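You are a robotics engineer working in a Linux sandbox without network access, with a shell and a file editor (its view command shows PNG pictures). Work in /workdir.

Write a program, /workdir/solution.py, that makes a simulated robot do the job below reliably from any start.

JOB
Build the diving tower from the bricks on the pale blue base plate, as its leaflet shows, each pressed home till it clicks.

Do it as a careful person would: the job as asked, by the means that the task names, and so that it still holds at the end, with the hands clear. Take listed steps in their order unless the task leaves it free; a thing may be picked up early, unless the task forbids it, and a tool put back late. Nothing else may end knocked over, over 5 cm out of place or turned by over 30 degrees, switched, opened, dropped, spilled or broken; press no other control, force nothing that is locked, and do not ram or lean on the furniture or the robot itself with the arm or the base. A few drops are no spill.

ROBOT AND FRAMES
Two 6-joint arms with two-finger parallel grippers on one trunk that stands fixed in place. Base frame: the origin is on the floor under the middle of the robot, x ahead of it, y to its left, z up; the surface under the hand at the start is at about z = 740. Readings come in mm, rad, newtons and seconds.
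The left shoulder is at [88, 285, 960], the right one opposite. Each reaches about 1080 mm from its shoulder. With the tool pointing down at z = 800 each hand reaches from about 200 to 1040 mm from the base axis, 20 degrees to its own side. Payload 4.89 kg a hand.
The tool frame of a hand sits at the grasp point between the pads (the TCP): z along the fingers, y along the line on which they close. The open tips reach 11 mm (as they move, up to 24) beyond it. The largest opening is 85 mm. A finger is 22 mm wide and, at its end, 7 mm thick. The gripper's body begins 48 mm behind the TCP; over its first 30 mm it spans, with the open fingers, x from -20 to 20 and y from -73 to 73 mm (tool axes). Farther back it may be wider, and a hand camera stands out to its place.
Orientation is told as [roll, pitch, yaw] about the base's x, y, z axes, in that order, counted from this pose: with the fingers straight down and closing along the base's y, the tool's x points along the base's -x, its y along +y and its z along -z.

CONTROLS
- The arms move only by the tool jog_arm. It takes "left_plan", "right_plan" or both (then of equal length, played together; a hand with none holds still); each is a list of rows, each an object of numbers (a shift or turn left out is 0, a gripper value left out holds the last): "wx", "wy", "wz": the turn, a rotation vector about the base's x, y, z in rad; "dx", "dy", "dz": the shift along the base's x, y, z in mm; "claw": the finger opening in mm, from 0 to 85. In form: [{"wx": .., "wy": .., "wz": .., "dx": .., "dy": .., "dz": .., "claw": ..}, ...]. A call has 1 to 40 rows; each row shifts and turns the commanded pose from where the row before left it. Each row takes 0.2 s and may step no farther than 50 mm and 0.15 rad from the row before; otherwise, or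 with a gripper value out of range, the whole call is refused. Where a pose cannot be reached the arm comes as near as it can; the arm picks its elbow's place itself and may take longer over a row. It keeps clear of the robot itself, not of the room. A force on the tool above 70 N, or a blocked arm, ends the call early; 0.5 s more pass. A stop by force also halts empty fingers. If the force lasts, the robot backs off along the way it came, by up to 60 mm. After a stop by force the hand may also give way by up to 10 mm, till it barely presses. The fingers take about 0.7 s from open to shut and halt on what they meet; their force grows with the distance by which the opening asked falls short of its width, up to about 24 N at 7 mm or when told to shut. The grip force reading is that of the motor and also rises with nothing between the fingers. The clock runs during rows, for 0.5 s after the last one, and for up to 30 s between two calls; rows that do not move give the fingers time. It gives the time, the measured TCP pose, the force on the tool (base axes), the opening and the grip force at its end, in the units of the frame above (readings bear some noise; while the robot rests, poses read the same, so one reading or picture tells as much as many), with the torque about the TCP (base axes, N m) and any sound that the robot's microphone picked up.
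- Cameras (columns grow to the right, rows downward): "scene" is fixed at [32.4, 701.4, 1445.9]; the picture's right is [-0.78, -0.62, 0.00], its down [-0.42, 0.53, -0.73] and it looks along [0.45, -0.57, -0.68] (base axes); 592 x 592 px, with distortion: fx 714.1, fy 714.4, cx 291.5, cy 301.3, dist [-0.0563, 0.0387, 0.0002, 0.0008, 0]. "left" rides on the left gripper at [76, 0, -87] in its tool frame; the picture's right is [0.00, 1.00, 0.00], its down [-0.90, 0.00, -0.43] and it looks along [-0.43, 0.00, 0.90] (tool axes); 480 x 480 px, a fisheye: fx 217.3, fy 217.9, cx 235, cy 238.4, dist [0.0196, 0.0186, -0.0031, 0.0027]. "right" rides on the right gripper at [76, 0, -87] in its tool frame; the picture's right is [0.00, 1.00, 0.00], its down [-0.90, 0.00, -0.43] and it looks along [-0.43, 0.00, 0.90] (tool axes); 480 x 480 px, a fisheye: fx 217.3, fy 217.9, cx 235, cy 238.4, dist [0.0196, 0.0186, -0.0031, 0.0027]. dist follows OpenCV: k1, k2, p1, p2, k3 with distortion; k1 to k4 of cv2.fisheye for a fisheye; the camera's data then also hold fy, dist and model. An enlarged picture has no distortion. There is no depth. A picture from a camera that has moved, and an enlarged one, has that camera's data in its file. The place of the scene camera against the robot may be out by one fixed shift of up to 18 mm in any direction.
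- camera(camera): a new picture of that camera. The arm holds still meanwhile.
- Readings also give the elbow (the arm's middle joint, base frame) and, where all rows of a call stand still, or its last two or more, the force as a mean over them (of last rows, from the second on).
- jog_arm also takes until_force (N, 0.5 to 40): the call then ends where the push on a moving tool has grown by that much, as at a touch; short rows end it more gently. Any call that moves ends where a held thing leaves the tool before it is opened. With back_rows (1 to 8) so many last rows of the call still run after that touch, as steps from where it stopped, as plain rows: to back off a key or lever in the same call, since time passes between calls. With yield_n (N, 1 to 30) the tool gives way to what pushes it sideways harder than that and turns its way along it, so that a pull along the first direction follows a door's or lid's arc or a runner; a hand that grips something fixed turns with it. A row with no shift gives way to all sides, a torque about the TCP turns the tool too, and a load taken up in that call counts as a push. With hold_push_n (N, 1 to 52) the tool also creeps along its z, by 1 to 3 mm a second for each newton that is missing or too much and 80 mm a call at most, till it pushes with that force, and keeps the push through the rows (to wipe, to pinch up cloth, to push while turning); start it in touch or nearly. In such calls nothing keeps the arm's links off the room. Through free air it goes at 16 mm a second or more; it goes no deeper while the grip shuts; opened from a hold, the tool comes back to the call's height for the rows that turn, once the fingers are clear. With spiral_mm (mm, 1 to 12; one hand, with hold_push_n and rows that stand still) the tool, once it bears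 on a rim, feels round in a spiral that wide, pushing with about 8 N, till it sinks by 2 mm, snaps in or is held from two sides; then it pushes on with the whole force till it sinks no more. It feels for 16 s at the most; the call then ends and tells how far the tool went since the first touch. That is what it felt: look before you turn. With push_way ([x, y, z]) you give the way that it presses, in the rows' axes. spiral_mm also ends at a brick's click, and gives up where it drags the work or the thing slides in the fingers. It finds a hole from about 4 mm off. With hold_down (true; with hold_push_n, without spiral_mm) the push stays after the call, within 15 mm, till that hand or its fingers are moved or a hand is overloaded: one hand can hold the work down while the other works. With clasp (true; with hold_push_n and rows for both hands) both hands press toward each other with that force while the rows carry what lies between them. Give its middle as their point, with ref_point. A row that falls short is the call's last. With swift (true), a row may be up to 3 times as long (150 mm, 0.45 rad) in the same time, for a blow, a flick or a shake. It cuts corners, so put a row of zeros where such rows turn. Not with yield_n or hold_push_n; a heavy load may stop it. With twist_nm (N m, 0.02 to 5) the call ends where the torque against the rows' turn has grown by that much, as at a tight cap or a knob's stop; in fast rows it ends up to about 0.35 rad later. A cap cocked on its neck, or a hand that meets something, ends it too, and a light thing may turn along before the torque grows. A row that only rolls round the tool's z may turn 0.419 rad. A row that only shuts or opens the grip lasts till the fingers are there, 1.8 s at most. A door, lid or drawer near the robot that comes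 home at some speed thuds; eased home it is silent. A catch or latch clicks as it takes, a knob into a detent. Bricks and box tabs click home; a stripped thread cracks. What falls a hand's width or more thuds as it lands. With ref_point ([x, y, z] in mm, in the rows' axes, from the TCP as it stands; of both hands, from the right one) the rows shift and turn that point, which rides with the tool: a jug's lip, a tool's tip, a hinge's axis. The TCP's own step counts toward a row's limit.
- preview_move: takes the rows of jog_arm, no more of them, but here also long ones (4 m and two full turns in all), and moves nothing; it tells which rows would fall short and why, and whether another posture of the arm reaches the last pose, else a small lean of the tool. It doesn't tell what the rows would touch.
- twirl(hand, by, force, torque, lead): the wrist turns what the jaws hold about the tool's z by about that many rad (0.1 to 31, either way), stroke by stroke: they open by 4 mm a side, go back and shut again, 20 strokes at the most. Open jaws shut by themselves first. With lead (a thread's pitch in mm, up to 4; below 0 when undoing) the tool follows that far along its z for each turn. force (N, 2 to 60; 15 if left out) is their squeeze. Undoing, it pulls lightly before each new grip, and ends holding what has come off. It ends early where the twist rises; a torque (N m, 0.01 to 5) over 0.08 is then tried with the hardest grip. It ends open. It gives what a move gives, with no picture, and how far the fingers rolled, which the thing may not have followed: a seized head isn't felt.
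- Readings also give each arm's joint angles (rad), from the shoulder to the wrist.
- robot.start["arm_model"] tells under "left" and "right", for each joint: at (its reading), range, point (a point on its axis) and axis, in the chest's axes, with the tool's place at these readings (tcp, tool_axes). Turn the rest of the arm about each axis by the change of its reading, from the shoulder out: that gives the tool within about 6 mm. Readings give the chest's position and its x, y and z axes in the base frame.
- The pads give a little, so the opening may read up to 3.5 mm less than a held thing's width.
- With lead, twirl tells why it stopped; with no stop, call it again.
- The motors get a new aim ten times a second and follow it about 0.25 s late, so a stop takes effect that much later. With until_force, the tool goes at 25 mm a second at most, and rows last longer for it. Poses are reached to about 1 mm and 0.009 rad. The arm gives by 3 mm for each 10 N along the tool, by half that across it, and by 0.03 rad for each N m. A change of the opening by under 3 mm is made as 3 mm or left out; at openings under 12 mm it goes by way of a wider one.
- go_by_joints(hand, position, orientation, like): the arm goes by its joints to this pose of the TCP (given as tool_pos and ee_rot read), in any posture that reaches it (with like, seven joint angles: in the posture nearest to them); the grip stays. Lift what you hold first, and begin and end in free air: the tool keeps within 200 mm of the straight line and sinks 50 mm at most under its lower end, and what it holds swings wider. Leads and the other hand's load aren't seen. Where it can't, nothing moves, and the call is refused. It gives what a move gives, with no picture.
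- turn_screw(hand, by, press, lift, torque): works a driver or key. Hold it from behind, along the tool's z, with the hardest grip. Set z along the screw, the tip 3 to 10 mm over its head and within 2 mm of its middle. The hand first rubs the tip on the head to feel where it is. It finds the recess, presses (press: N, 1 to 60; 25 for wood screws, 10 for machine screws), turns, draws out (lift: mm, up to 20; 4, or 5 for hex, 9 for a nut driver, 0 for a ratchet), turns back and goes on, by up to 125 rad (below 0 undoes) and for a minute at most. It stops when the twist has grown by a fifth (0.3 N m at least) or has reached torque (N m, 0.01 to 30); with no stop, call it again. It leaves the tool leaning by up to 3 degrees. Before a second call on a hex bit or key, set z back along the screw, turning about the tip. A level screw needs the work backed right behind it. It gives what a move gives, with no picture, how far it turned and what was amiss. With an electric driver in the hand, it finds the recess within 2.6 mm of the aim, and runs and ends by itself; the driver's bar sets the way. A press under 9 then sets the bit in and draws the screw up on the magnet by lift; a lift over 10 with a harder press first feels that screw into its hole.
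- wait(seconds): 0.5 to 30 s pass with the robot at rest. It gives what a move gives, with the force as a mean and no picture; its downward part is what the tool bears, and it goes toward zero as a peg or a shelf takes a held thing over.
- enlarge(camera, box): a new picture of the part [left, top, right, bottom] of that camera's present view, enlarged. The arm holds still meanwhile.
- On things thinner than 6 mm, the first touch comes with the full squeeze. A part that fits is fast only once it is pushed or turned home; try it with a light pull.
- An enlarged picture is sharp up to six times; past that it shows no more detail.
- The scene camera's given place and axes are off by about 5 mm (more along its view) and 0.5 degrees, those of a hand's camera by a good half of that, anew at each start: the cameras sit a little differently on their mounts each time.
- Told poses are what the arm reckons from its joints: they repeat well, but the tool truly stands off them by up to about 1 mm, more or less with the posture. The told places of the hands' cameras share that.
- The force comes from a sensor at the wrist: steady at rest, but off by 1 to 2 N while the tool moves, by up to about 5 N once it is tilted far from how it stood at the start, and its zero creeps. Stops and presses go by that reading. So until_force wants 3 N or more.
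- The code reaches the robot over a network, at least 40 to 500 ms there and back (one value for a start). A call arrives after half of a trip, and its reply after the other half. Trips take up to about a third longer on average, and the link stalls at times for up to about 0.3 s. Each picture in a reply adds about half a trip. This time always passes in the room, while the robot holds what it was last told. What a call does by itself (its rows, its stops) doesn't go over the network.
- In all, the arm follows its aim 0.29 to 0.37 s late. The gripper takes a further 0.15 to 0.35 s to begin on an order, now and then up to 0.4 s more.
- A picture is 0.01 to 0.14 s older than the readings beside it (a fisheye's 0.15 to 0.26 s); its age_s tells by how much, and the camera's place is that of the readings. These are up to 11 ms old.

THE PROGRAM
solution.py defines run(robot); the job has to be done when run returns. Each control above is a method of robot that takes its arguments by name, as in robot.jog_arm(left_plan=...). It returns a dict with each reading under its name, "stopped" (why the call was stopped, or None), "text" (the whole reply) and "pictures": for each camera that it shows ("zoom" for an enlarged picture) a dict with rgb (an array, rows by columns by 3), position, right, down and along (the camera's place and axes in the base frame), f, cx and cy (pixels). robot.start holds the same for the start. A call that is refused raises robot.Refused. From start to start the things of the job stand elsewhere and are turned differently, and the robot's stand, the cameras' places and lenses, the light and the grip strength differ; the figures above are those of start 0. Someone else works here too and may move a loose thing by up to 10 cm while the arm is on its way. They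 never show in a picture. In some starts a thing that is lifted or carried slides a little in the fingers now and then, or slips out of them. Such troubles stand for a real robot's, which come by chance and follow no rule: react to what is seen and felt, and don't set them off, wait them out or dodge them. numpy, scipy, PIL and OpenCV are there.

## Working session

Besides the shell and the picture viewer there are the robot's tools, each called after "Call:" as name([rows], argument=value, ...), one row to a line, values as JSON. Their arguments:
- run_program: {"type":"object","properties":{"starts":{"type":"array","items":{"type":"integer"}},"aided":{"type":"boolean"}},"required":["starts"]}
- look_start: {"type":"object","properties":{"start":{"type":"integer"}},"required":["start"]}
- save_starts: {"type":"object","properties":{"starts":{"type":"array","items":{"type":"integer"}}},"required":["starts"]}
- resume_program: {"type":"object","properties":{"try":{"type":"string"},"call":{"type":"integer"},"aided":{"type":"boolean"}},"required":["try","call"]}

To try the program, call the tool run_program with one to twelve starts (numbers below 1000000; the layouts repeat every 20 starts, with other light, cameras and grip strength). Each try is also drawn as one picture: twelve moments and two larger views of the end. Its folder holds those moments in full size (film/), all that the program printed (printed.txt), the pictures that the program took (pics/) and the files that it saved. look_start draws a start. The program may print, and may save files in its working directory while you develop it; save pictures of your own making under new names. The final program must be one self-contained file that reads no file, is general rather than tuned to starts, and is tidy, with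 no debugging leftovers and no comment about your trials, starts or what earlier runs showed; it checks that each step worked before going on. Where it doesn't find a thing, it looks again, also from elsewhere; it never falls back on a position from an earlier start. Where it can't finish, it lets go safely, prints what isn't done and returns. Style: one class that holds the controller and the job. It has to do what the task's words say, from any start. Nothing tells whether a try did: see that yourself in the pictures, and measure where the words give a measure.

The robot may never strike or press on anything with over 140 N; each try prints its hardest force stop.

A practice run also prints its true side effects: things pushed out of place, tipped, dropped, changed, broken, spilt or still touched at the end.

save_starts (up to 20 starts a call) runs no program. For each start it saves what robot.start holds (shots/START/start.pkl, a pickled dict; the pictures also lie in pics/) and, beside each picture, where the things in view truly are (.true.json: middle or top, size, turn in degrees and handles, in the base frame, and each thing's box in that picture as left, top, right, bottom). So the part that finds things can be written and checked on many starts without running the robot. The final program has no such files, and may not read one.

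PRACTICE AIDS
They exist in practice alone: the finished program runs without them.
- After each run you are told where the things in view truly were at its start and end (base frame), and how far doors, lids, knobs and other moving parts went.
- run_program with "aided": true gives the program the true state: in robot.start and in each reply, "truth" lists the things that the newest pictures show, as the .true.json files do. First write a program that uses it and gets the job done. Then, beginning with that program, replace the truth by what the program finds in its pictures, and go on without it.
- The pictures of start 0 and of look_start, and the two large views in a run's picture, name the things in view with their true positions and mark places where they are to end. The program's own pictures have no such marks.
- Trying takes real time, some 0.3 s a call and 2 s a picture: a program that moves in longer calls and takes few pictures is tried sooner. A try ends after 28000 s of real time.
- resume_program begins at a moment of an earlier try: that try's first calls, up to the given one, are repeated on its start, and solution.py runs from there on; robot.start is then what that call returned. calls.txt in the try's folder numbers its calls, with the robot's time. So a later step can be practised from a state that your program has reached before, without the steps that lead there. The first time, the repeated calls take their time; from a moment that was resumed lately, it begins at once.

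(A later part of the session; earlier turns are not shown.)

View /workdir/dev/scenes6.png

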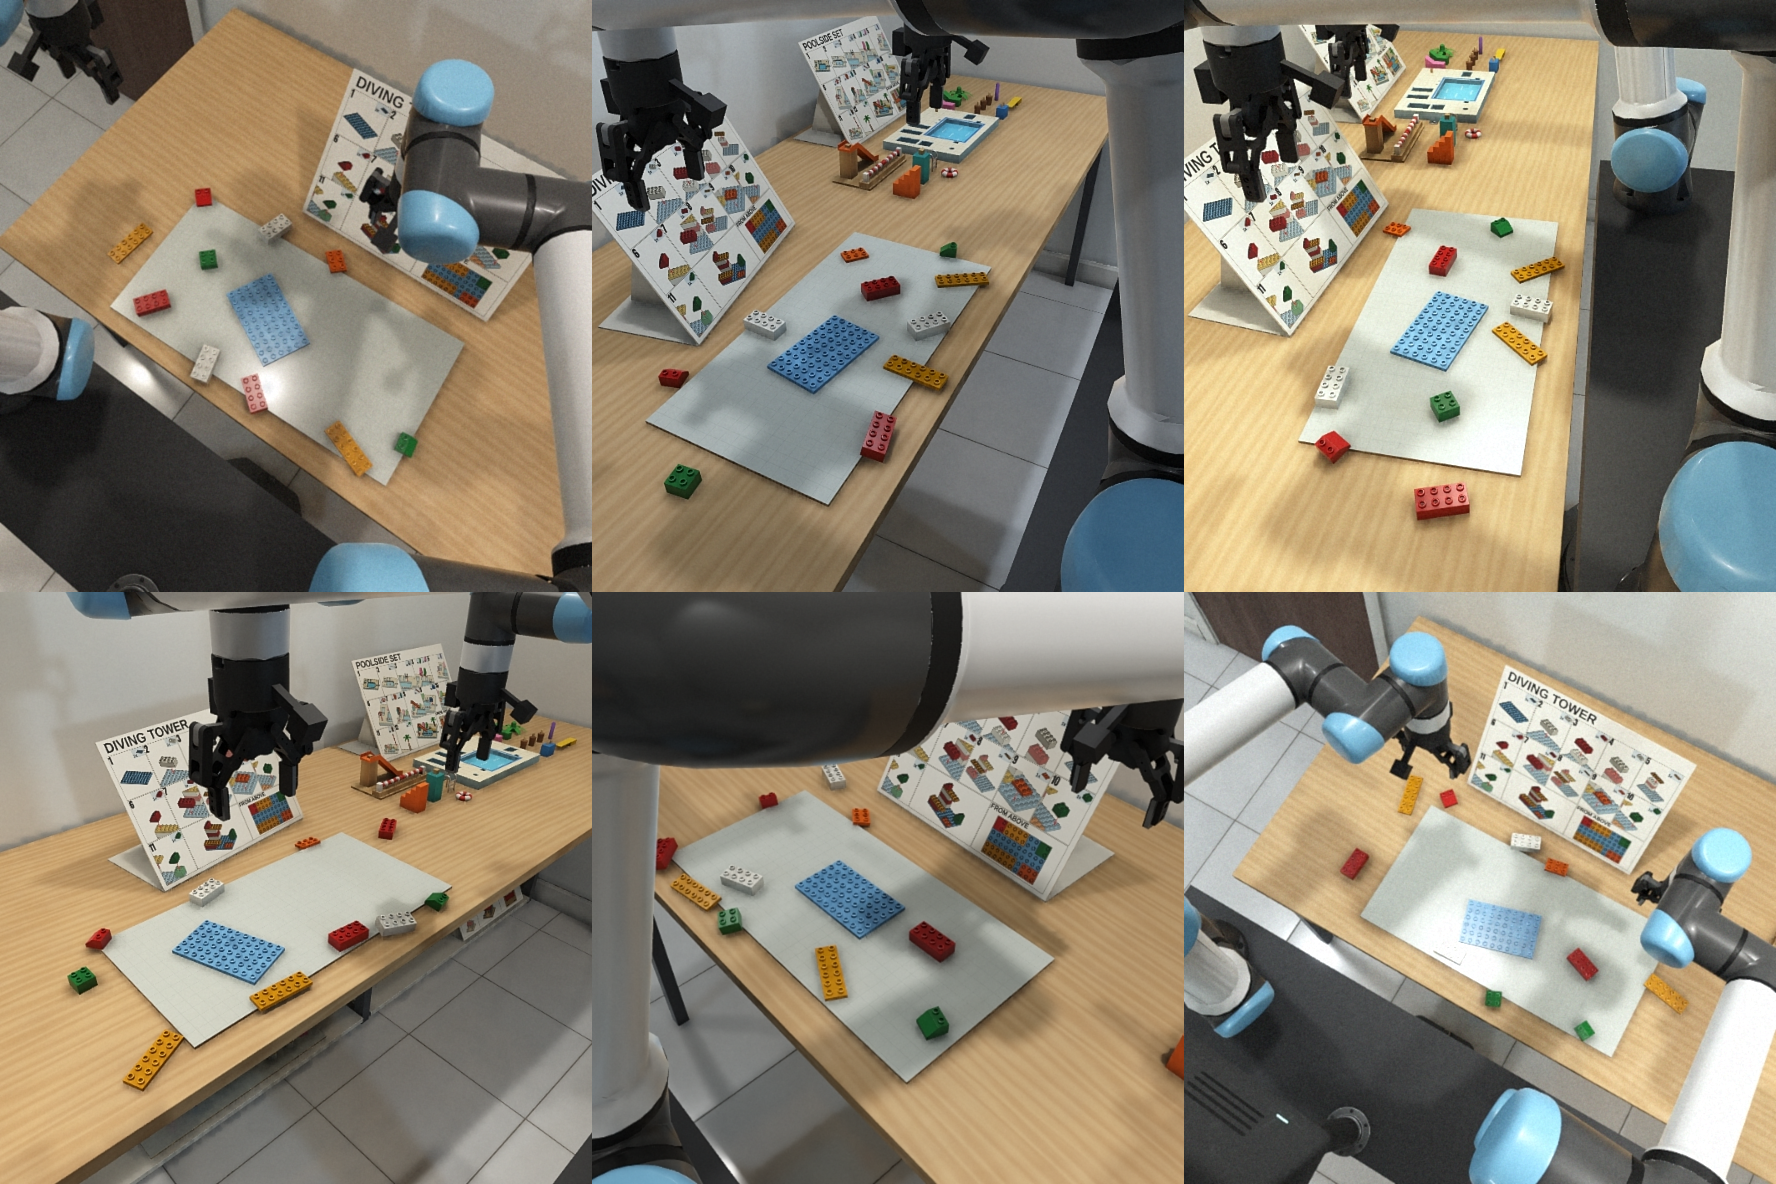

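View /workdir/dev/scenes12.png

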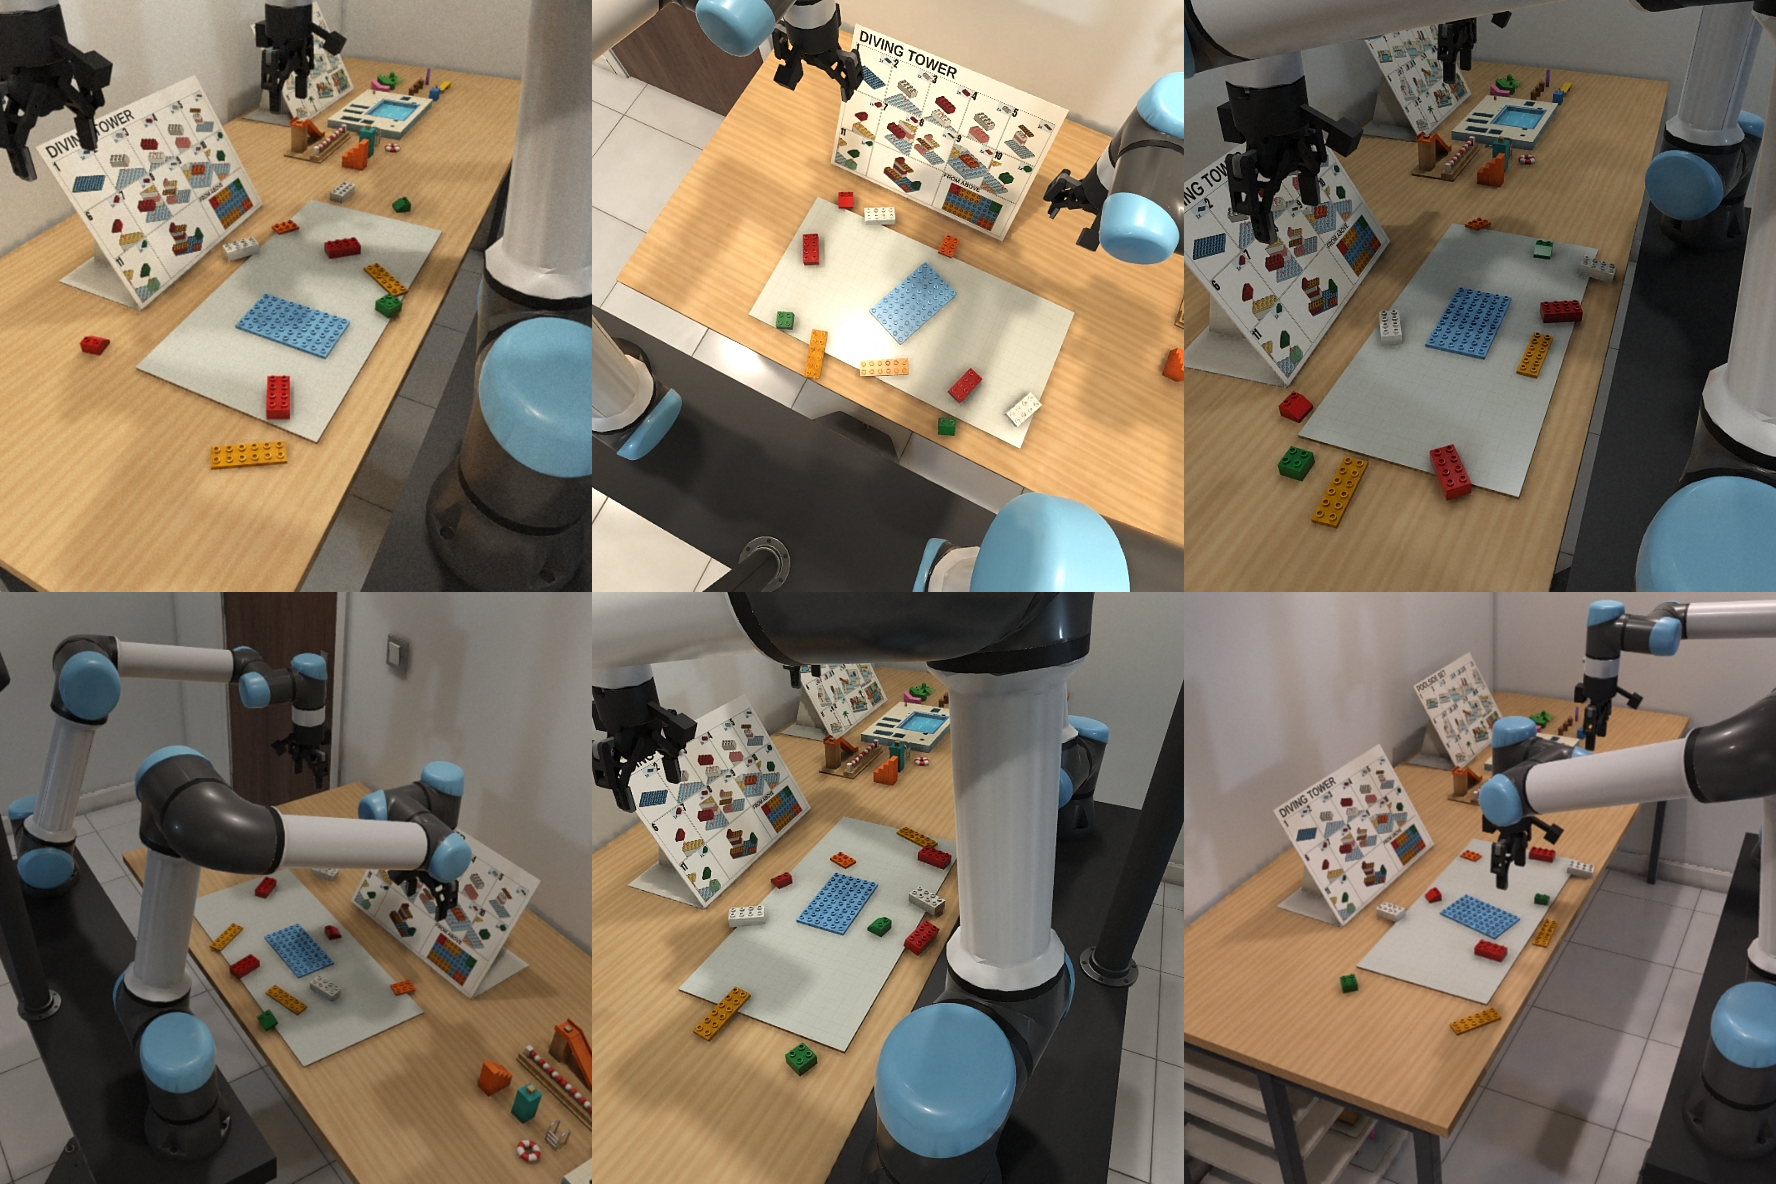

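```bash
cd /workdir; cat > solution.py <<'E'
import numpy as np, cv2, pickle, time
def run(robot):
    n=0
    for box in ([235,20,485,270],[240,40,340,140],[310,60,410,160],[380,85,480,185],[230,95,330,195],[300,110,400,210],[350,130,450,230],[335,165,425,255],[270,140,350,220]):
        t=time.time()
        r=robot.enlarge(camera='scene',box=box)
        p=r['pictures']['zoom']
        print(box,{k:(v if k!='rgb' else v.shape) for k,v in p.items()},r['text'],list(r.keys()),time.time()-t)
E
```

```text
(no output)
```

Call:
run_program(starts=[13], aided=true)

```text
start 13: the program ran to its end; ended at 1 s after 9 calls; force stops 0; side effects: none; picture: runs/003_start13/film.png
truly, at the start (base frame, mm): light blue base plate middle [462.0, -23.0, 751.0], turned 158.0 degrees; white two-by-four brick middle [359.0, -305.0, 758.0], turned 155.0 degrees; red two-by-four brick middle [470.0, 219.0, 758.0], turned -150.0 degrees; white two-by-four brick middle [604.0, 124.0, 756.0], turned -60.0 degrees; yellow two-by-six building plate middle [279.0, 105.0, 750.0], turned -162.0 degrees; red two-by-two sloped brick middle [606.0, 207.0, 755.0], turned -153.0 degrees; red two-by-four brick middle [352.0, -186.0, 758.0], turned 161.0 degrees; yellow two-by-six building plate middle [315.0, -29.0, 751.0], turned 119.0 degrees; orange two-by-three building plate middle [609.0, -37.0, 749.0], turned -178.0 degrees; green two-by-two brick middle [311.0, 192.0, 758.0], turned -158.0 degrees; green two-by-two sloped brick middle [266.0, -187.0, 752.0], turned -158.0 degrees; diving tower leaflet middle [770.0, 73.0, 873.0], turned -91.0 degrees; brick work board middle [440.0, -30.0, 743.0], turned -90.0 degrees; tower staircase middle [575.0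, -550.0, 775.0], turned -90.0 degrees
truly, at the end (base frame, mm): light blue base plate middle [462.0, -23.0, 751.0], turned 158.0 degrees; white two-by-four brick middle [359.0, -305.0, 758.0], turned 155.0 degrees; red two-by-four brick middle [470.0, 219.0, 758.0], turned -150.0 degrees; white two-by-four brick middle [604.0, 124.0, 756.0], turned -60.0 degrees; yellow two-by-six building plate middle [279.0, 105.0, 750.0], turned -162.0 degrees; red two-by-two sloped brick middle [606.0, 207.0, 755.0], turned -153.0 degrees; red two-by-four brick middle [352.0, -186.0, 758.0], turned 161.0 degrees; yellow two-by-six building plate middle [315.0, -29.0, 751.0], turned 119.0 degrees; orange two-by-three building plate middle [609.0, -37.0, 749.0], turned -178.0 degrees; green two-by-two brick middle [311.0, 192.0, 758.0], turned -158.0 degrees; green two-by-two sloped brick middle [266.0, -187.0, 752.0], turned -158.0 degrees; diving tower leaflet middle [770.0, 73.0, 873.0], turned -91.0 degrees; brick work board middle [440.0, -30.0, 743.0], turned -90.0 degrees; tower staircase middle [575.0, -550.0, 775.0], turned -90.0 degrees
   ]), 'down': array([-0.8608, -0.4225, -0.2837]), 'along': array([ 0.2546,  0.125 , -0.9589]), 'f': 2924.0, 'cx': -512.2, 'cy': 1266.2, 'age_s': 0.055, 'rgb': (592, 592, 3)} 5.77 times; it has an f, cx and cy of its own ['stopped', 'text', '5.77 times; it has an f, cx and cy of its own', 'truth', 'pictures'] 0.5448639392852783
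[230, 95, 330, 195] {'position': array([ 178.5, -116.6, 1738.6]), 'right': array([ 0.4406, -0.8977,  0.    ]), 'down': array([-0.8608, -0.4225, -0.2837]), 'along': array([ 0.2546,  0.125 , -0.9589]), 'f': 2948.1, 'cx': 364.2, 'cy': 1212.2, 'age_s': 0.051, 'rgb': (592, 592, 3)} 5.82 times; it has an f, cx and cy of its own ['stopped', 'text', '5.82 times; it has an f, cx and cy of its own', 'truth', 'pictures'] 0.5086772441864014
[300, 110, 400, 210] {'position': array([ 178.5, -116.6, 1738.6]), 'right': array([ 0.4406, -0.8977,  0.    ]), 'down': array([-0.8608, -0.4225, -0.2837]), 'along': array([ 0.2546,  0.125 , -0.9589]), 'f': 2950.5, 'cx': -47.5, 'cy': 1124.8, 'age_s': 0.047, 'rgb': (592, 592, 3)} 5.83 times; it has an f, cx and cy of its own ['stopped', 'text', '5.83 times; it has an f, cx and cy of its own', 'truth', 'pictures'] 0.48688173294067383
[350, 130, 450, 230] {'position': array([ 178.5, -116.6, 1738.6]), 'right': array([ 0.4406, -0.8977,  0.    ]), 'down': array([-0.8608, -0.4225, -0.2837]), 'along': array([ 0.2546,  0.125 , -0.9589]), 'f': 2950.5, 'cx': -341.1, 'cy': 1008.1, 'age_s': 0.111, 'rgb': (592, 592, 3)} 5.83 times; it has an f, cx and cy of its own ['stopped', 'text', '5.83 times; it has an f, cx and cy of its own', 'truth', 'pictures'] 0.5122847557067871
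[335, 165, 425, 255] {'position': array([ 178.5, -116.6, 1738.6]), 'right': array([ 0.4406, -0.8977,  0.    ]), 'down': array([-0.8608, -0.4225, -0.2837]), 'along': array([ 0.2546,  0.125 , -0.9589]), 'f': 3298.9, 'cx': -283.6, 'cy': 893.9, 'age_s': 0.107, 'rgb': (592, 592, 3)} 6.51 times; it has an f, cx and cy of its own ['stopped', 'text', '6.51 times; it has an f, cx and cy of its own', 'truth', 'pictures'] 0.520897388458252
[270, 140, 350, 220] {'position': array([ 178.5, -116.6, 1738.6]), 'right': array([ 0.4406, -0.8977,  0.    ]), 'down': array([-0.8608, -0.4225, -0.2837]), 'along': array([ 0.2546,  0.125 , -0.9589]), 'f': 3709.6, 'cx': 159.9, 'cy': 1188.2, 'age_s': 0.103, 'rgb': (592, 592, 3)} 7.33 times; it has an f, cx and cy of its own ['stopped', 'text', '7.33 times; it has an f, cx and cy of its own', 'truth', 'pictures'] 0.5640926361083984
```

```bash
cd /workdir; ls runs/003_start13 runs/003_start13/pics; cat runs/003_start13/calls.txt; python3 - <<'E'
import cv2,glob,numpy as np
f=sorted(glob.glob('/workdir/runs/003_start13/pics/*zoom*.png'))
print(f)
a=[cv2.imread(x) for x in f]
cv2.imwrite('/workdir/dev/leaf.png',np.vstack([np.hstack(a[0:3]),np.hstack(a[3:6]),np.hstack(a[6:9])]))
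E
```

```text
runs/003_start13:
calls.txt
film
film.png
pics
printed.txt
solution.py

runs/003_start13/pics:
000_left.json
000_left.png
000_right.json
000_right.png
000_scene.json
000_scene.png
001_zoom.json
001_zoom.png
002_zoom.json
002_zoom.png
003_zoom.json
003_zoom.png
004_zoom.json
004_zoom.png
005_zoom.json
005_zoom.png
006_zoom.json
006_zoom.png
007_zoom.json
007_zoom.png
008_zoom.json
008_zoom.png
009_zoom.json
009_zoom.png
1 0.1 s enlarge
2 0.2 s enlarge
3 0.3 s enlarge
4 0.5 s enlarge
5 0.6 s enlarge
6 0.7 s enlarge
7 0.8 s enlarge
8 1.0 s enlarge
9 1.1 s enlarge
['/workdir/runs/003_start13/pics/001_zoom.png', '/workdir/runs/003_start13/pics/002_zoom.png', '/workdir/runs/003_start13/pics/003_zoom.png', '/workdir/runs/003_start13/pics/004_zoom.png', '/workdir/runs/003_start13/pics/005_zoom.png', '/workdir/runs/003_start13/pics/006_zoom.png', '/workdir/runs/003_start13/pics/007_zoom.png', '/workdir/runs/003_start13/pics/008_zoom.png', '/workdir/runs/003_start13/pics/009_zoom.png']
```

View /workdir/dev/leaf.png

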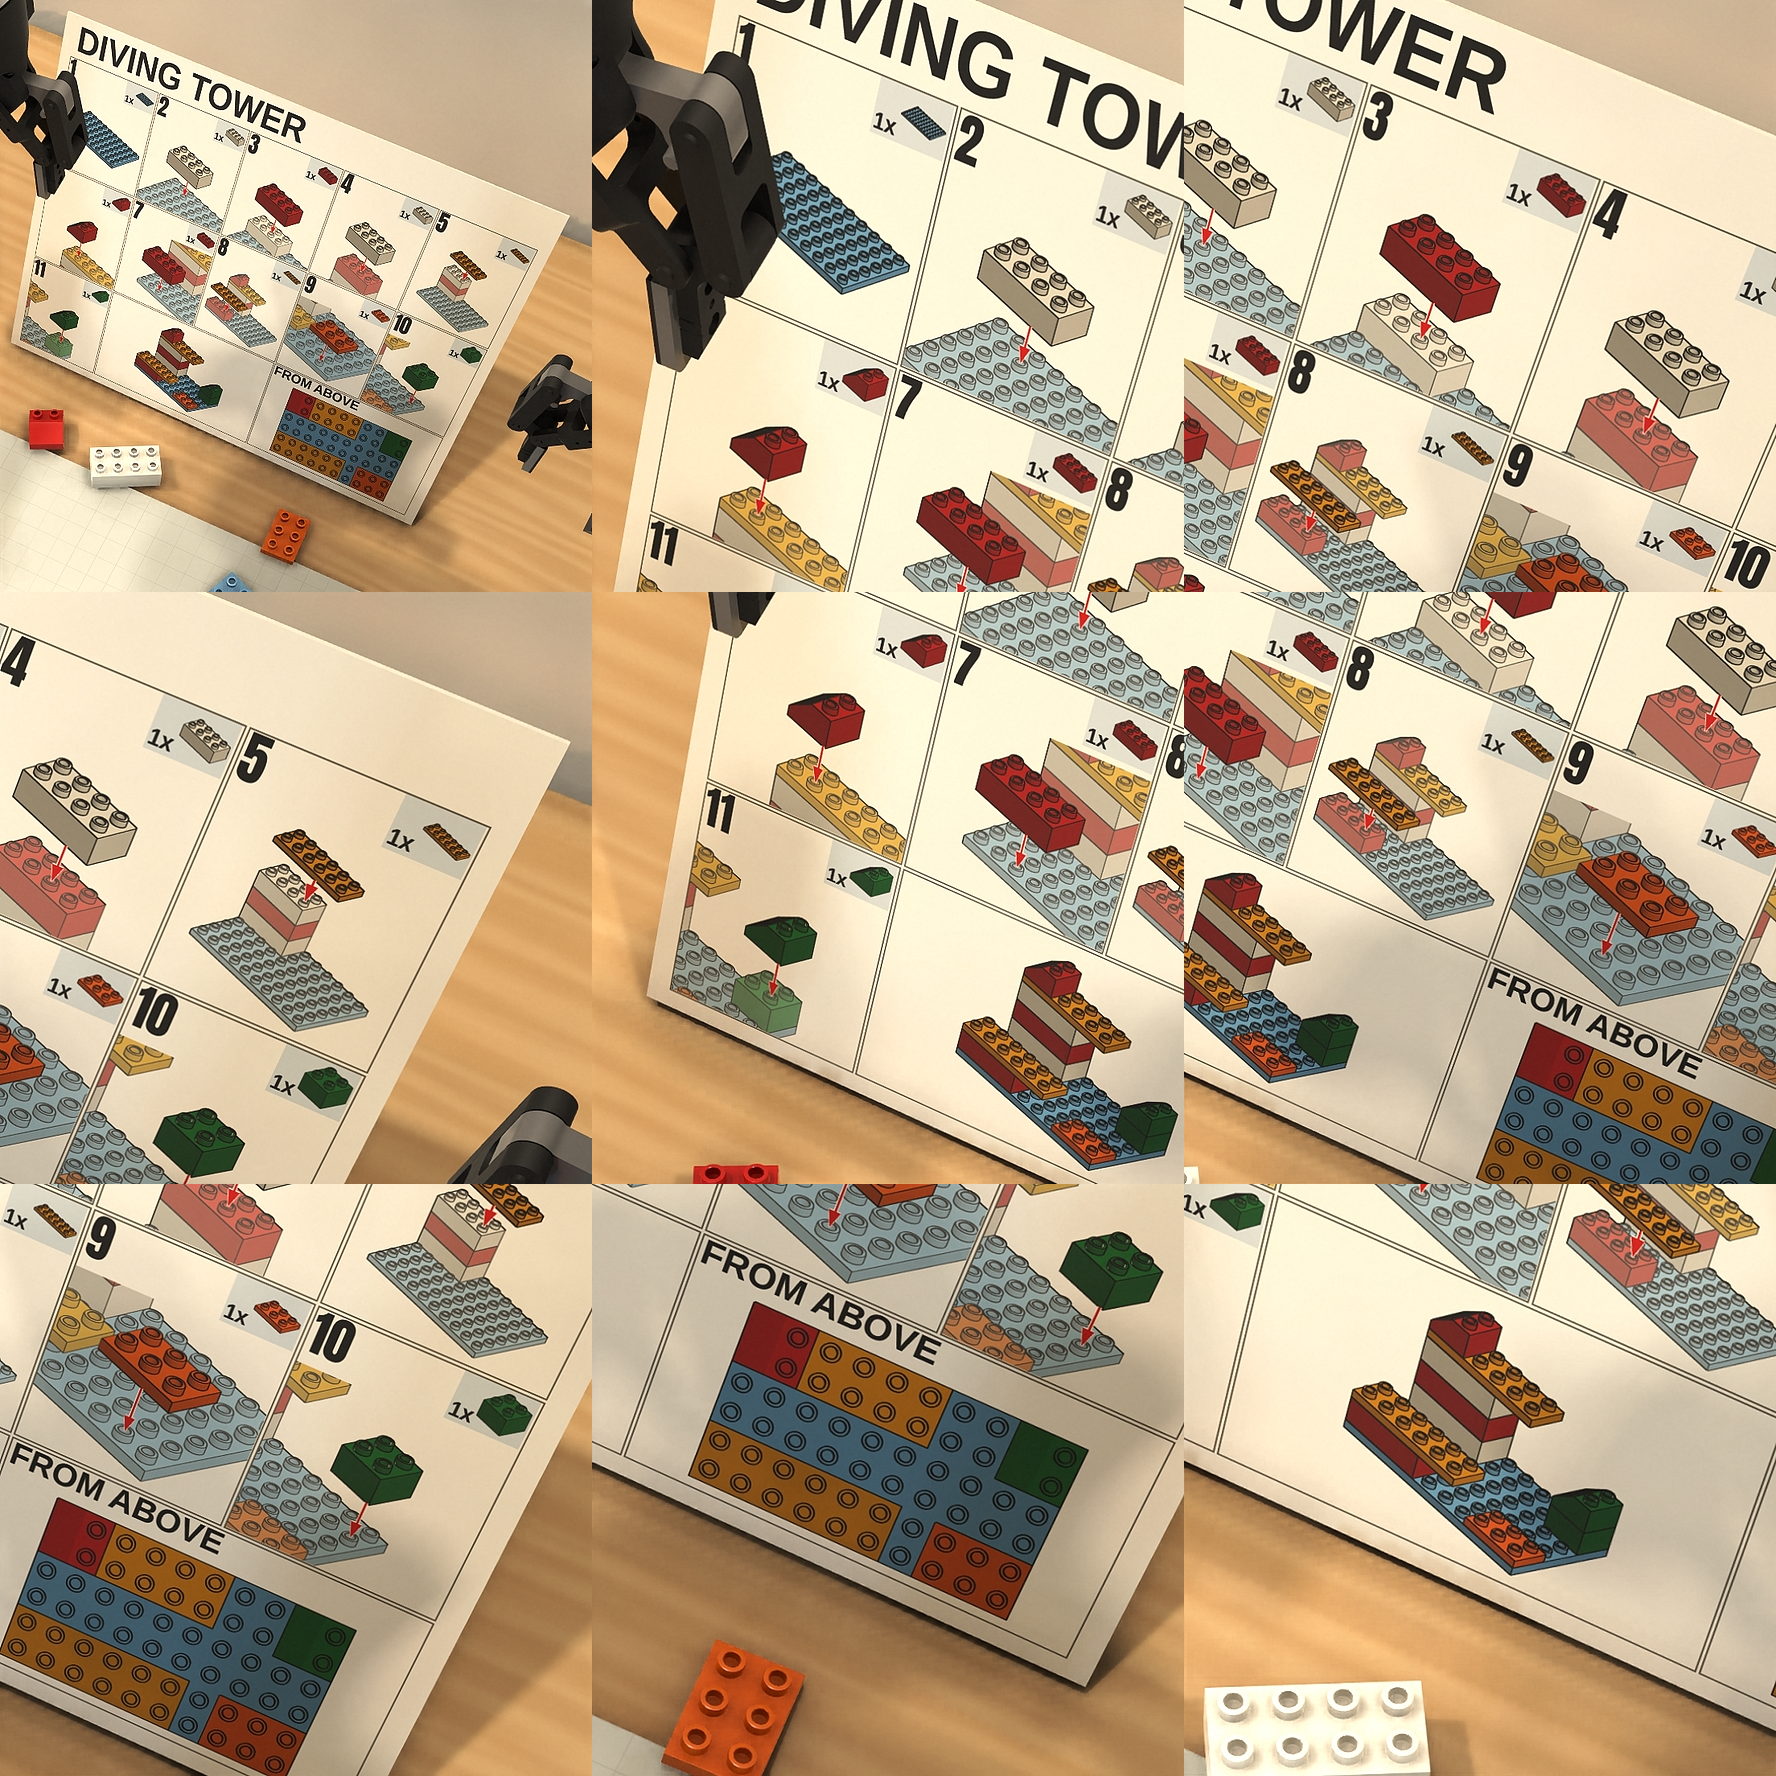

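```bash
cd /workdir; cat > dev/lib0.py <<'E'
import numpy as np, cv2, pickle, time
from scipy.spatial.transform import Rotation as Rot
R0=np.diag([-1.,1.,-1.])
class H:
    def __init__(s,robot):
        s.r=robot; s.last=dict(robot.start); s.truth=robot.start.get('truth'); s.n=0
    def upd(s,r):
        for k,v in r.items():
            s.last[k]=v
        return r
    def pose(s,h):
        return np.array(s.last[h+'_tool_pos'],float), Rot.from_euler('xyz',s.last[h+'_ee_rot']).as_matrix()
    def rows(s,h,p,R,step=45,ang=0.13,claw=None):
        p0,Q=s.pose(h)
        d=np.array(p,float)-p0; w=Rot.from_matrix(R@Q.T).as_rotvec()
        n=int(max(1,np.ceil(np.linalg.norm(d)/step),np.ceil(np.linalg.norm(w)/ang)))
        rows=[dict(dx=d[0]/n,dy=d[1]/n,dz=d[2]/n,wx=w[0]/n,wy=w[1]/n,wz=w[2]/n) for i in range(n)]
        if claw is not None: rows[0]['claw']=claw
        return rows
    def jog(s,h,rows,show=True,**k):
        t=time.time()
        r=s.upd(s.r.jog_arm(**{h+'_plan':rows},**k))
        if show:
            print('jog',h,k,'t',r['time'],'pos',r[h+'_tool_pos'],'rot',r[h+'_ee_rot'],'F',r[h+'_wrist_force'],'T',r[h+'_torque'],'w',r[h+'_width'],r[h+'_finger_force'],'stop',r['stopped'],[k for k in r if not k.startswith(('left_','right_','chest')) and k not in('time','stopped','text','truth','pictures')],r.get('sound'),list(r.get('pictures',{})),'%.1fs'%(time.time()-t))
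        return r
    def go(s,h,p,yaw=0,R=None,claw=None,step=45,**k):
        if R is None: R=Rot.from_euler('z',yaw).as_matrix()
        return s.jog(h,s.rows(h,p,R,step=step,claw=claw),**k)
    def thing(s,name,i=0):
        return [t for t in s.truth if t['name']==name][i]
E
cat dev/lib0.py > solution.py; cat >> solution.py <<'E'
def run(robot):
    h=H(robot)
    print(robot.start['truth'])
    r=h.go('right',[450,-330,1000]); print(r['text']); print(r.keys())
    r=h.go('left',[470,-23,950]); 
    t=time.time(); r=robot.camera(camera='left'); print(r['text'],r.keys(),time.time()-t)
    print(r['truth'])
    t=time.time(); r=robot.enlarge(camera='left',box=[140,40,340,240]); print(r['text'],time.time()-t)
    r=h.go('left',[500,-23,830]);
    r=robot.camera(camera='left')
    r=robot.enlarge(camera='left',box=[120,40,360,280]); print(r['text'])
    r=robot.enlarge(camera='left',box=[200,140,280,220]); print(r['text'])
    r=h.go('left',[470,219,850],yaw=np.radians(30),claw=55);
    r=robot.camera(camera='left')
    r=robot.enlarge(camera='left',box=[160,120,320,280]); print(r['text'])
    r=h.go('left',[470,219,775],yaw=np.radians(30));
    r=h.jog('left',[dict(claw=0)]); print(r['text'])
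    r=robot.camera(camera='left')
    r=h.go('left',[470,219,850],yaw=np.radians(30));
    r=robot.camera(camera='left')
    r=robot.enlarge(camera='left',box=[150,200,330,380]); print(r['text']); print(r['truth'])
    print(robot.preview_move(left_plan=[dict(dx=-300),dict(dy=-500),dict(wz=3.0),dict(wz=1.0)]))
E
```

```text
(no output)
```

Call:
run_program(starts=[13], aided=true)

```text
start 13: the program ran to its end; ended at 13 s after 18 calls; force stops 0; side effects: diving tower is still touched; picture: runs/004_start13/film.png
truly, at the start (base frame, mm): light blue base plate middle [462.0, -23.0, 751.0], turned 158.0 degrees; white two-by-four brick middle [359.0, -305.0, 758.0], turned 155.0 degrees; red two-by-four brick middle [470.0, 219.0, 758.0], turned -150.0 degrees; white two-by-four brick middle [604.0, 124.0, 756.0], turned -60.0 degrees; yellow two-by-six building plate middle [279.0, 105.0, 750.0], turned -162.0 degrees; red two-by-two sloped brick middle [606.0, 207.0, 755.0], turned -153.0 degrees; red two-by-four brick middle [352.0, -186.0, 758.0], turned 161.0 degrees; yellow two-by-six building plate middle [315.0, -29.0, 751.0], turned 119.0 degrees; orange two-by-three building plate middle [609.0, -37.0, 749.0], turned -178.0 degrees; green two-by-two brick middle [311.0, 192.0, 758.0], turned -158.0 degrees; green two-by-two sloped brick middle [266.0, -187.0, 752.0], turned -158.0 degrees; diving tower leaflet middle [770.0, 73.0, 873.0], turned -91.0 degrees; brick work board middle [440.0, -30.0, 743.0], turned -90.0 degrees; tower staircase middle [575.0, -550.0, 775.0], turned -90.0 degrees
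truly, at the end (base frame, mm): light blue base plate middle [462.0, -23.0, 751.0], turned 158.0 degrees; white two-by-four brick middle [359.0, -305.0, 758.0], turned 155.0 degrees; red two-by-four brick middle [469.0, 218.0, 833.0], turned -150.0 degrees; white two-by-four brick middle [604.0, 124.0, 756.0], turned -60.0 degrees; yellow two-by-six building plate middle [279.0, 105.0, 750.0], turned -162.0 degrees; red two-by-two sloped brick middle [606.0, 207.0, 755.0], turned -153.0 degrees; red two-by-four brick middle [352.0, -186.0, 758.0], turned 161.0 degrees; yellow two-by-six building plate middle [315.0, -29.0, 751.0], turned 119.0 degrees; orange two-by-three building plate middle [609.0, -37.0, 749.0], turned -178.0 degrees; green two-by-two brick middle [311.0, 192.0, 758.0], turned -158.0 degrees; green two-by-two sloped brick middle [266.0, -187.0, 752.0], turned -158.0 degrees; brick work board middle [440.0, -30.0, 743.0], turned -90.0 degrees; diving tower leaflet middle [770.0, 73.0, 873.0], turned -91.0 degrees; tower staircase middle [575.0, -550.0, 775.0], turned -90.0 degrees; slide tower middle [575.0, -630.0, 781.0], turned -90.0 degrees; beaded lane line middle [675.0, -625.0, 763.0], turned -90.0 degrees
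om here)', 'truth': [{'name': 'light blue base plate', 'centre': [462.0, -23.0, 751.0], 'size': [160.0, 96.0, 11.0], 'yaw': 158.0, 'tilt': 0, 'foot_top_z': [746.0, 757.0]}, {'name': 'white two-by-four brick', 'centre': [359.0, -305.0, 758.0], 'size': [64.0, 32.0, 23.0], 'yaw': 155.0, 'tilt': 0, 'foot_top_z': [746.0, 769.0]}, {'name': 'red two-by-four brick', 'centre': [469.0, 218.0, 833.0], 'size': [64.0, 32.0, 23.0], 'yaw': -150.0, 'tilt': 0, 'foot_top_z': [821.0, 845.0]}, {'name': 'white two-by-four brick', 'centre': [604.0, 124.0, 756.0], 'size': [64.0, 32.0, 23.0], 'yaw': -60.0, 'tilt': 8, 'foot_top_z': [740.0, 772.0]}, {'name': 'yellow two-by-six building plate', 'centre': [279.0, 105.0, 750.0], 'size': [96.0, 32.0, 11.0], 'yaw': -162.0, 'tilt': 6, 'foot_top_z': [740.0, 761.0]}, {'name': 'red two-by-two sloped brick', 'centre': [606.0, 207.0, 755.0], 'size': [32.0, 32.0, 23.0], 'yaw': -153.0, 'tilt': 15, 'foot_top_z': [740.0, 771.0]}, {'name': 'red two-by-four brick', 'centre': [352.0, -186.0, 758.0], 'size': [64.0, 32.0, 23.0], 'yaw': 161.0, 'tilt': 0, 'foot_top_z': [746.0, 769.0]}, {'name': 'yellow two-by-six building plate', 'centre': [315.0, -29.0, 751.0], 'size': [96.0, 32.0, 11.0], 'yaw': 119.0, 'tilt': 0, 'foot_top_z': [746.0, 757.0]}, {'name': 'orange two-by-three building plate', 'centre': [609.0, -37.0, 749.0], 'size': [48.0, 32.0, 11.0], 'yaw': -178.0, 'tilt': 8, 'foot_top_z': [740.0, 757.0]}, {'name': 'green two-by-two brick', 'centre': [311.0, 192.0, 758.0], 'size': [32.0, 32.0, 23.0], 'yaw': -158.0, 'tilt': 0, 'foot_top_z': [746.0, 769.0]}, {'name': 'green two-by-two sloped brick', 'centre': [266.0, -187.0, 752.0], 'size': [32.0, 32.0, 23.0], 'yaw': -158.0, 'tilt': 0, 'foot_top_z': [740.0, 763.0]}, {'name': 'brick work board', 'centre': [440.0, -30.0,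 743.0], 'size': [600.0, 300.0, 6.0], 'yaw': -90.0, 'tilt': 0, 'foot_top_z': [740.0, 746.0]}, {'name': 'diving tower leaflet', 'centre': [770.0, 73.0, 873.0], 'size': [420.0, 193.0, 265.0], 'yaw': -91.0, 'tilt': 0, 'foot_top_z': [740.0, 1005.0]}, {'name': 'tower staircase', 'centre': [575.0, -550.0, 775.0], 'size': [32.0, 56.0, 70.0], 'yaw': -90.0, 'tilt': 0, 'foot_top_z': [740.0, 810.0]}, {'name': 'slide tower', 'centre': [575.0, -630.0, 781.0], 'size': [32.0, 32.0, 82.0], 'yaw': -90.0, 'tilt': 0, 'foot_top_z': [740.0, 822.0]}, {'name': 'beaded lane line', 'centre': [675.0, -625.0, 763.0], 'size': [188.0, 12.0, 30.0], 'yaw': -90.0, 'tilt': 0, 'foot_top_z': [748.0, 778.0]}], 'pictures': {}}
```

```bash
cd /workdir; cut -c1-420 runs/004_start13/printed.txt; cat runs/004_start13/calls.txt; ls runs/004_start13/pics; cat > dev/mont.py <<'E'
import cv2,glob,numpy as np,sys
def mont(files,out,cols=3,size=592,label=True):
    a=[]
    for f in files:
        im=cv2.imread(f) if isinstance(f,str) else f
        im=cv2.resize(im,(size,size),interpolation=cv2.INTER_AREA if im.shape[0]>size else cv2.INTER_CUBIC)
        if isinstance(f,str) and label: cv2.putText(im,f.split('/')[-1][:-4],(4,16),0,0.55,(255,0,255),2)
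        a.append(im)
    while len(a)%cols: a.append(a[0]*0)
    cv2.imwrite(out,np.vstack([np.hstack(a[i:i+cols]) for i in range(0,len(a),cols)]))
if __name__=='__main__':
    mont(sys.argv[3:],'/workdir/dev/m.png',int(sys.argv[1]),int(sys.argv[2]))
E
python3 dev/mont.py 3 560 $(ls runs/004_start13/pics/*.png | tail -n +4)
```

```text
[{'name': 'light blue base plate', 'centre': [462.0, -23.0, 751.0], 'size': [160.0, 96.0, 11.0], 'yaw': 158.0, 'tilt': 0, 'foot_top_z': [746.0, 757.0]}, {'name': 'white two-by-four brick', 'centre': [359.0, -305.0, 758.0], 'size': [64.0, 32.0, 23.0], 'yaw': 155.0, 'tilt': 0, 'foot_top_z': [746.0, 769.0]}, {'name': 'red two-by-four brick', 'centre': [470.0, 219.0, 758.0], 'size': [64.0, 32.0, 23.0], 'yaw': -150.0, 'ti
jog right {} t 1.7 pos [449.6, -330.3, 999.6] rot [0.004, -0.002, -0.004] F [0.5, -0.2, -0.3] T [0.03, 0.1, 0.01] w 85.1 0.1 stop None ["right joints allow a turn about the tool's z of"] None [] 1.3s
time: 1.7
left_tool_pos: [647.9, 248.1, 1053.3]
left_ee_rot: [0.0, 0.0, 0.0]
left_wrist_force: [0.0, 0.3, 0.4]
left_torque: [-0.03, 0.02, 0.0]
left_width: 85.1
left_finger_force: 0.0
left_joint angles: [0.063, 0.269, 0.0, 1.492, 1.761, 1.571, 0.065]
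left_elbow: [172.0, 406.1, 1369.9]
right_tool_pos: [449.6, -330.3, 999.6]
right_ee_rot: [0.004, -0.002, -0.004]
right_wrist_force: [0.5, -0.2, -0.3]
right_torque: [0.03, 0.1, 0.01]
right_width: 85.1
right_finger_force: 0.1
right_joint angles: [-0.117, -0.218, 0.0, 2.136, 1.918, 1.567, -0.113]
right_elbow: [-31.1, -401.8, 1375.1]
right joints allow a turn about the tool's z of: [3.142, -2.793]
chest position: [-0.2, 0.1, 960.0]
chest axes: [[1.0, -0.0001, 0.0001], [0.0001, 1.0, 0.0], [-0.0001, 0.0, 1.0]]
dict_keys(['stopped', 'text', 'time', 'left_tool_pos', 'left_ee_rot', 'left_wrist_force', 'left_torque', 'left_width', 'left_finger_force', 'left_joint angles', 'left_elbow', 'right_tool_pos', 'right_ee_rot', 'right_wrist_force', 'right_torque', 'right_width', 'right_finger_force', 'right_joint angles', 'right_elbow', "right joints allow a turn about the tool's z of", 'chest position', 'chest axes', 'truth', 'picture
jog left {} t 4.2 pos [470.4, -23.3, 949.9] rot [0.002, 0.0, 0.0] F [0.2, 0.6, 0.1] T [-0.07, 0.05, -0.01] w 85.1 0.1 stop None ["left joints allow a turn about the tool's z of"] None [] 1.6s
taken dict_keys(['stopped', 'text', 'taken', 'truth', 'pictures']) 0.5795168876647949
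[{'name': 'light blue base plate', 'centre': [462.0, -23.0, 751.0], 'size': [160.0, 96.0, 11.0], 'yaw': 158.0, 'tilt': 0, 'foot_top_z': [746.0, 757.0]}, {'name': 'white two-by-four brick', 'centre': [359.0, -305.0, 758.0], 'size': [64.0, 32.0, 23.0], 'yaw': 155.0, 'tilt': 0, 'foot_top_z': [746.0, 769.0]}, {'name': 'red two-by-four brick', 'centre': [470.0, 219.0, 758.0], 'size': [64.0, 32.0, 23.0], 'yaw': -150.0, 'ti
1.62 times; it has an f, cx and cy of its own 0.48783016204833984
jog left {} t 5.8 pos [500.1, -22.5, 830.4] rot [0.0, 0.001, 0.0] F [-0.2, -0.5, 0.8] T [0.08, -0.04, 0.01] w 85.1 0.0 stop None ["left joints allow a turn about the tool's z of"] None [] 0.9s
1.30 times; it has an f, cx and cy of its own
5.45 times; it has an f, cx and cy of its own
jog left {} t 8.2 pos [469.4, 218.3, 850.2] rot [-0.005, 0.002, 0.525] F [0.2, -0.4, 0.0] T [0.08, 0.03, 0.0] w 55.2 0.0 stop None ["left joints allow a turn about the tool's z of"] None [] 1.4s
2.60 times; it has an f, cx and cy of its own
jog left {} t 9.6 pos [470.3, 219.5, 774.8] rot [0.003, -0.004, 0.525] F [0.3, 0.1, 0.4] T [0.01, 0.04, 0.01] w 55.2 0.0 stop None ["left joints allow a turn about the tool's z of"] None [] 0.9s
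jog left {} t 11.8 pos [470.4, 219.2, 774.8] rot [0.002, -0.006, 0.525] F [0.1, 0.4, 0.5] T [-0.04, 0.01, 0.01] w 31.7 32.6 stop None ["left joints allow a turn about the tool's z of"] None [] 5.0s
time: 11.8
left_tool_pos: [470.4, 219.2, 774.8]
left_ee_rot: [0.002, -0.006, 0.525]
left_wrist_force: [0.1, 0.4, 0.5]
left_mean force: [0.11, 0.15, 0.45]
left_torque: [-0.04, 0.01, 0.01]
left_width: 31.7
left_finger_force: 32.6
left_joint angles: [0.161, 0.351, 0.0, 2.283, 2.635, 1.576, 0.684]
left_elbow: [202.9, 390.0, 1358.8]
right_tool_pos: [450.0, -330.1, 999.7]
right_ee_rot: [0.002, 0.002, -0.004]
right_wrist_force: [0.8, -0.2, 0.1]
right_mean force: [0.65, -0.25, -0.08]
right_torque: [0.03, 0.12, 0.01]
right_width: 85.1
right_finger_force: 0.0
right_joint angles: [-0.115, -0.216, 0.0, 2.133, 1.915, 1.569, -0.112]
right_elbow: [-30.0, -403.3, 1375.2]
left joints allow a turn about the tool's z of: [3.665, -2.269]
chest position: [-0.1, 0.1, 960.0]
chest axes: [[1.0, 0.0, 0.0], [0.0, 1.0, 0.0], [0.0, 0.0, 1.0]]
jog left {} t 13.1 pos [469.5, 218.7, 849.9] rot [0.001, 0.004, 0.525] F [0.0, 0.1, -0.5] T [-0.02, 0.0, -0.01] w 31.7 32.7 stop None ["left joints allow a turn about the tool's z of"] None [] 2.3s
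2.17 times; it has an f, cx and cy of its own
[{'name': 'light blue base plate', 'centre': [462.0, -23.0, 751.0], 'size': [160.0, 96.0, 11.0], 'yaw': 158.0, 'tilt': 0, 'foot_top_z': [746.0, 757.0]}, {'name': 'white two-by-four brick', 'centre': [359.0, -305.0, 758.0], 'size': [64.0, 32.0, 23.0], 'yaw': 155.0, 'tilt': 0, 'foot_top_z': [746.0, 769.0]}, {'name': 'red two-by-four brick', 'centre': [469.0, 218.0, 833.0], 'size': [64.0, 32.0, 23.0], 'yaw': -150.0, 'ti
{'stopped': None, 'text': 'left hand would fall short: row 2, 3, 4 (row 2: the arm would meet the other arm; short by 138.0 mm and 0.0 rad; no clear posture reaches the last pose from here)', 'left hand would fall short': 'row 2, 3, 4 (row 2: the arm would meet the other arm; short by 138.0 mm and 0.0 rad; no clear posture reaches the last pose from here)', 'truth': [{'name': 'light blue base plate', 'centre': [462.0
1 1.7 s jog_arm
2 4.2 s jog_arm
3 4.3 s camera
4 4.4 s enlarge
5 5.8 s jog_arm
6 5.9 s camera
7 6.0 s enlarge
8 6.2 s enlarge
9 8.2 s jog_arm
10 8.2 s camera
11 8.4 s enlarge
12 9.6 s jog_arm
13 11.8 s jog_arm
14 11.9 s camera
15 13.1 s jog_arm
16 13.1 s camera
17 13.3 s enlarge
18 13.4 s preview_move
000_left.json
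000_left.png
000_right.json
000_right.png
000_scene.json
000_scene.png
003_left.json
003_left.png
004_zoom.json
004_zoom.png
007_left.json
007_left.png
008_zoom.json
008_zoom.png
009_zoom.json
009_zoom.png
011_left.json
011_left.png
012_zoom.json
012_zoom.png
016_left.json
016_left.png
018_left.json
018_left.png
019_zoom.json
019_zoom.png
```

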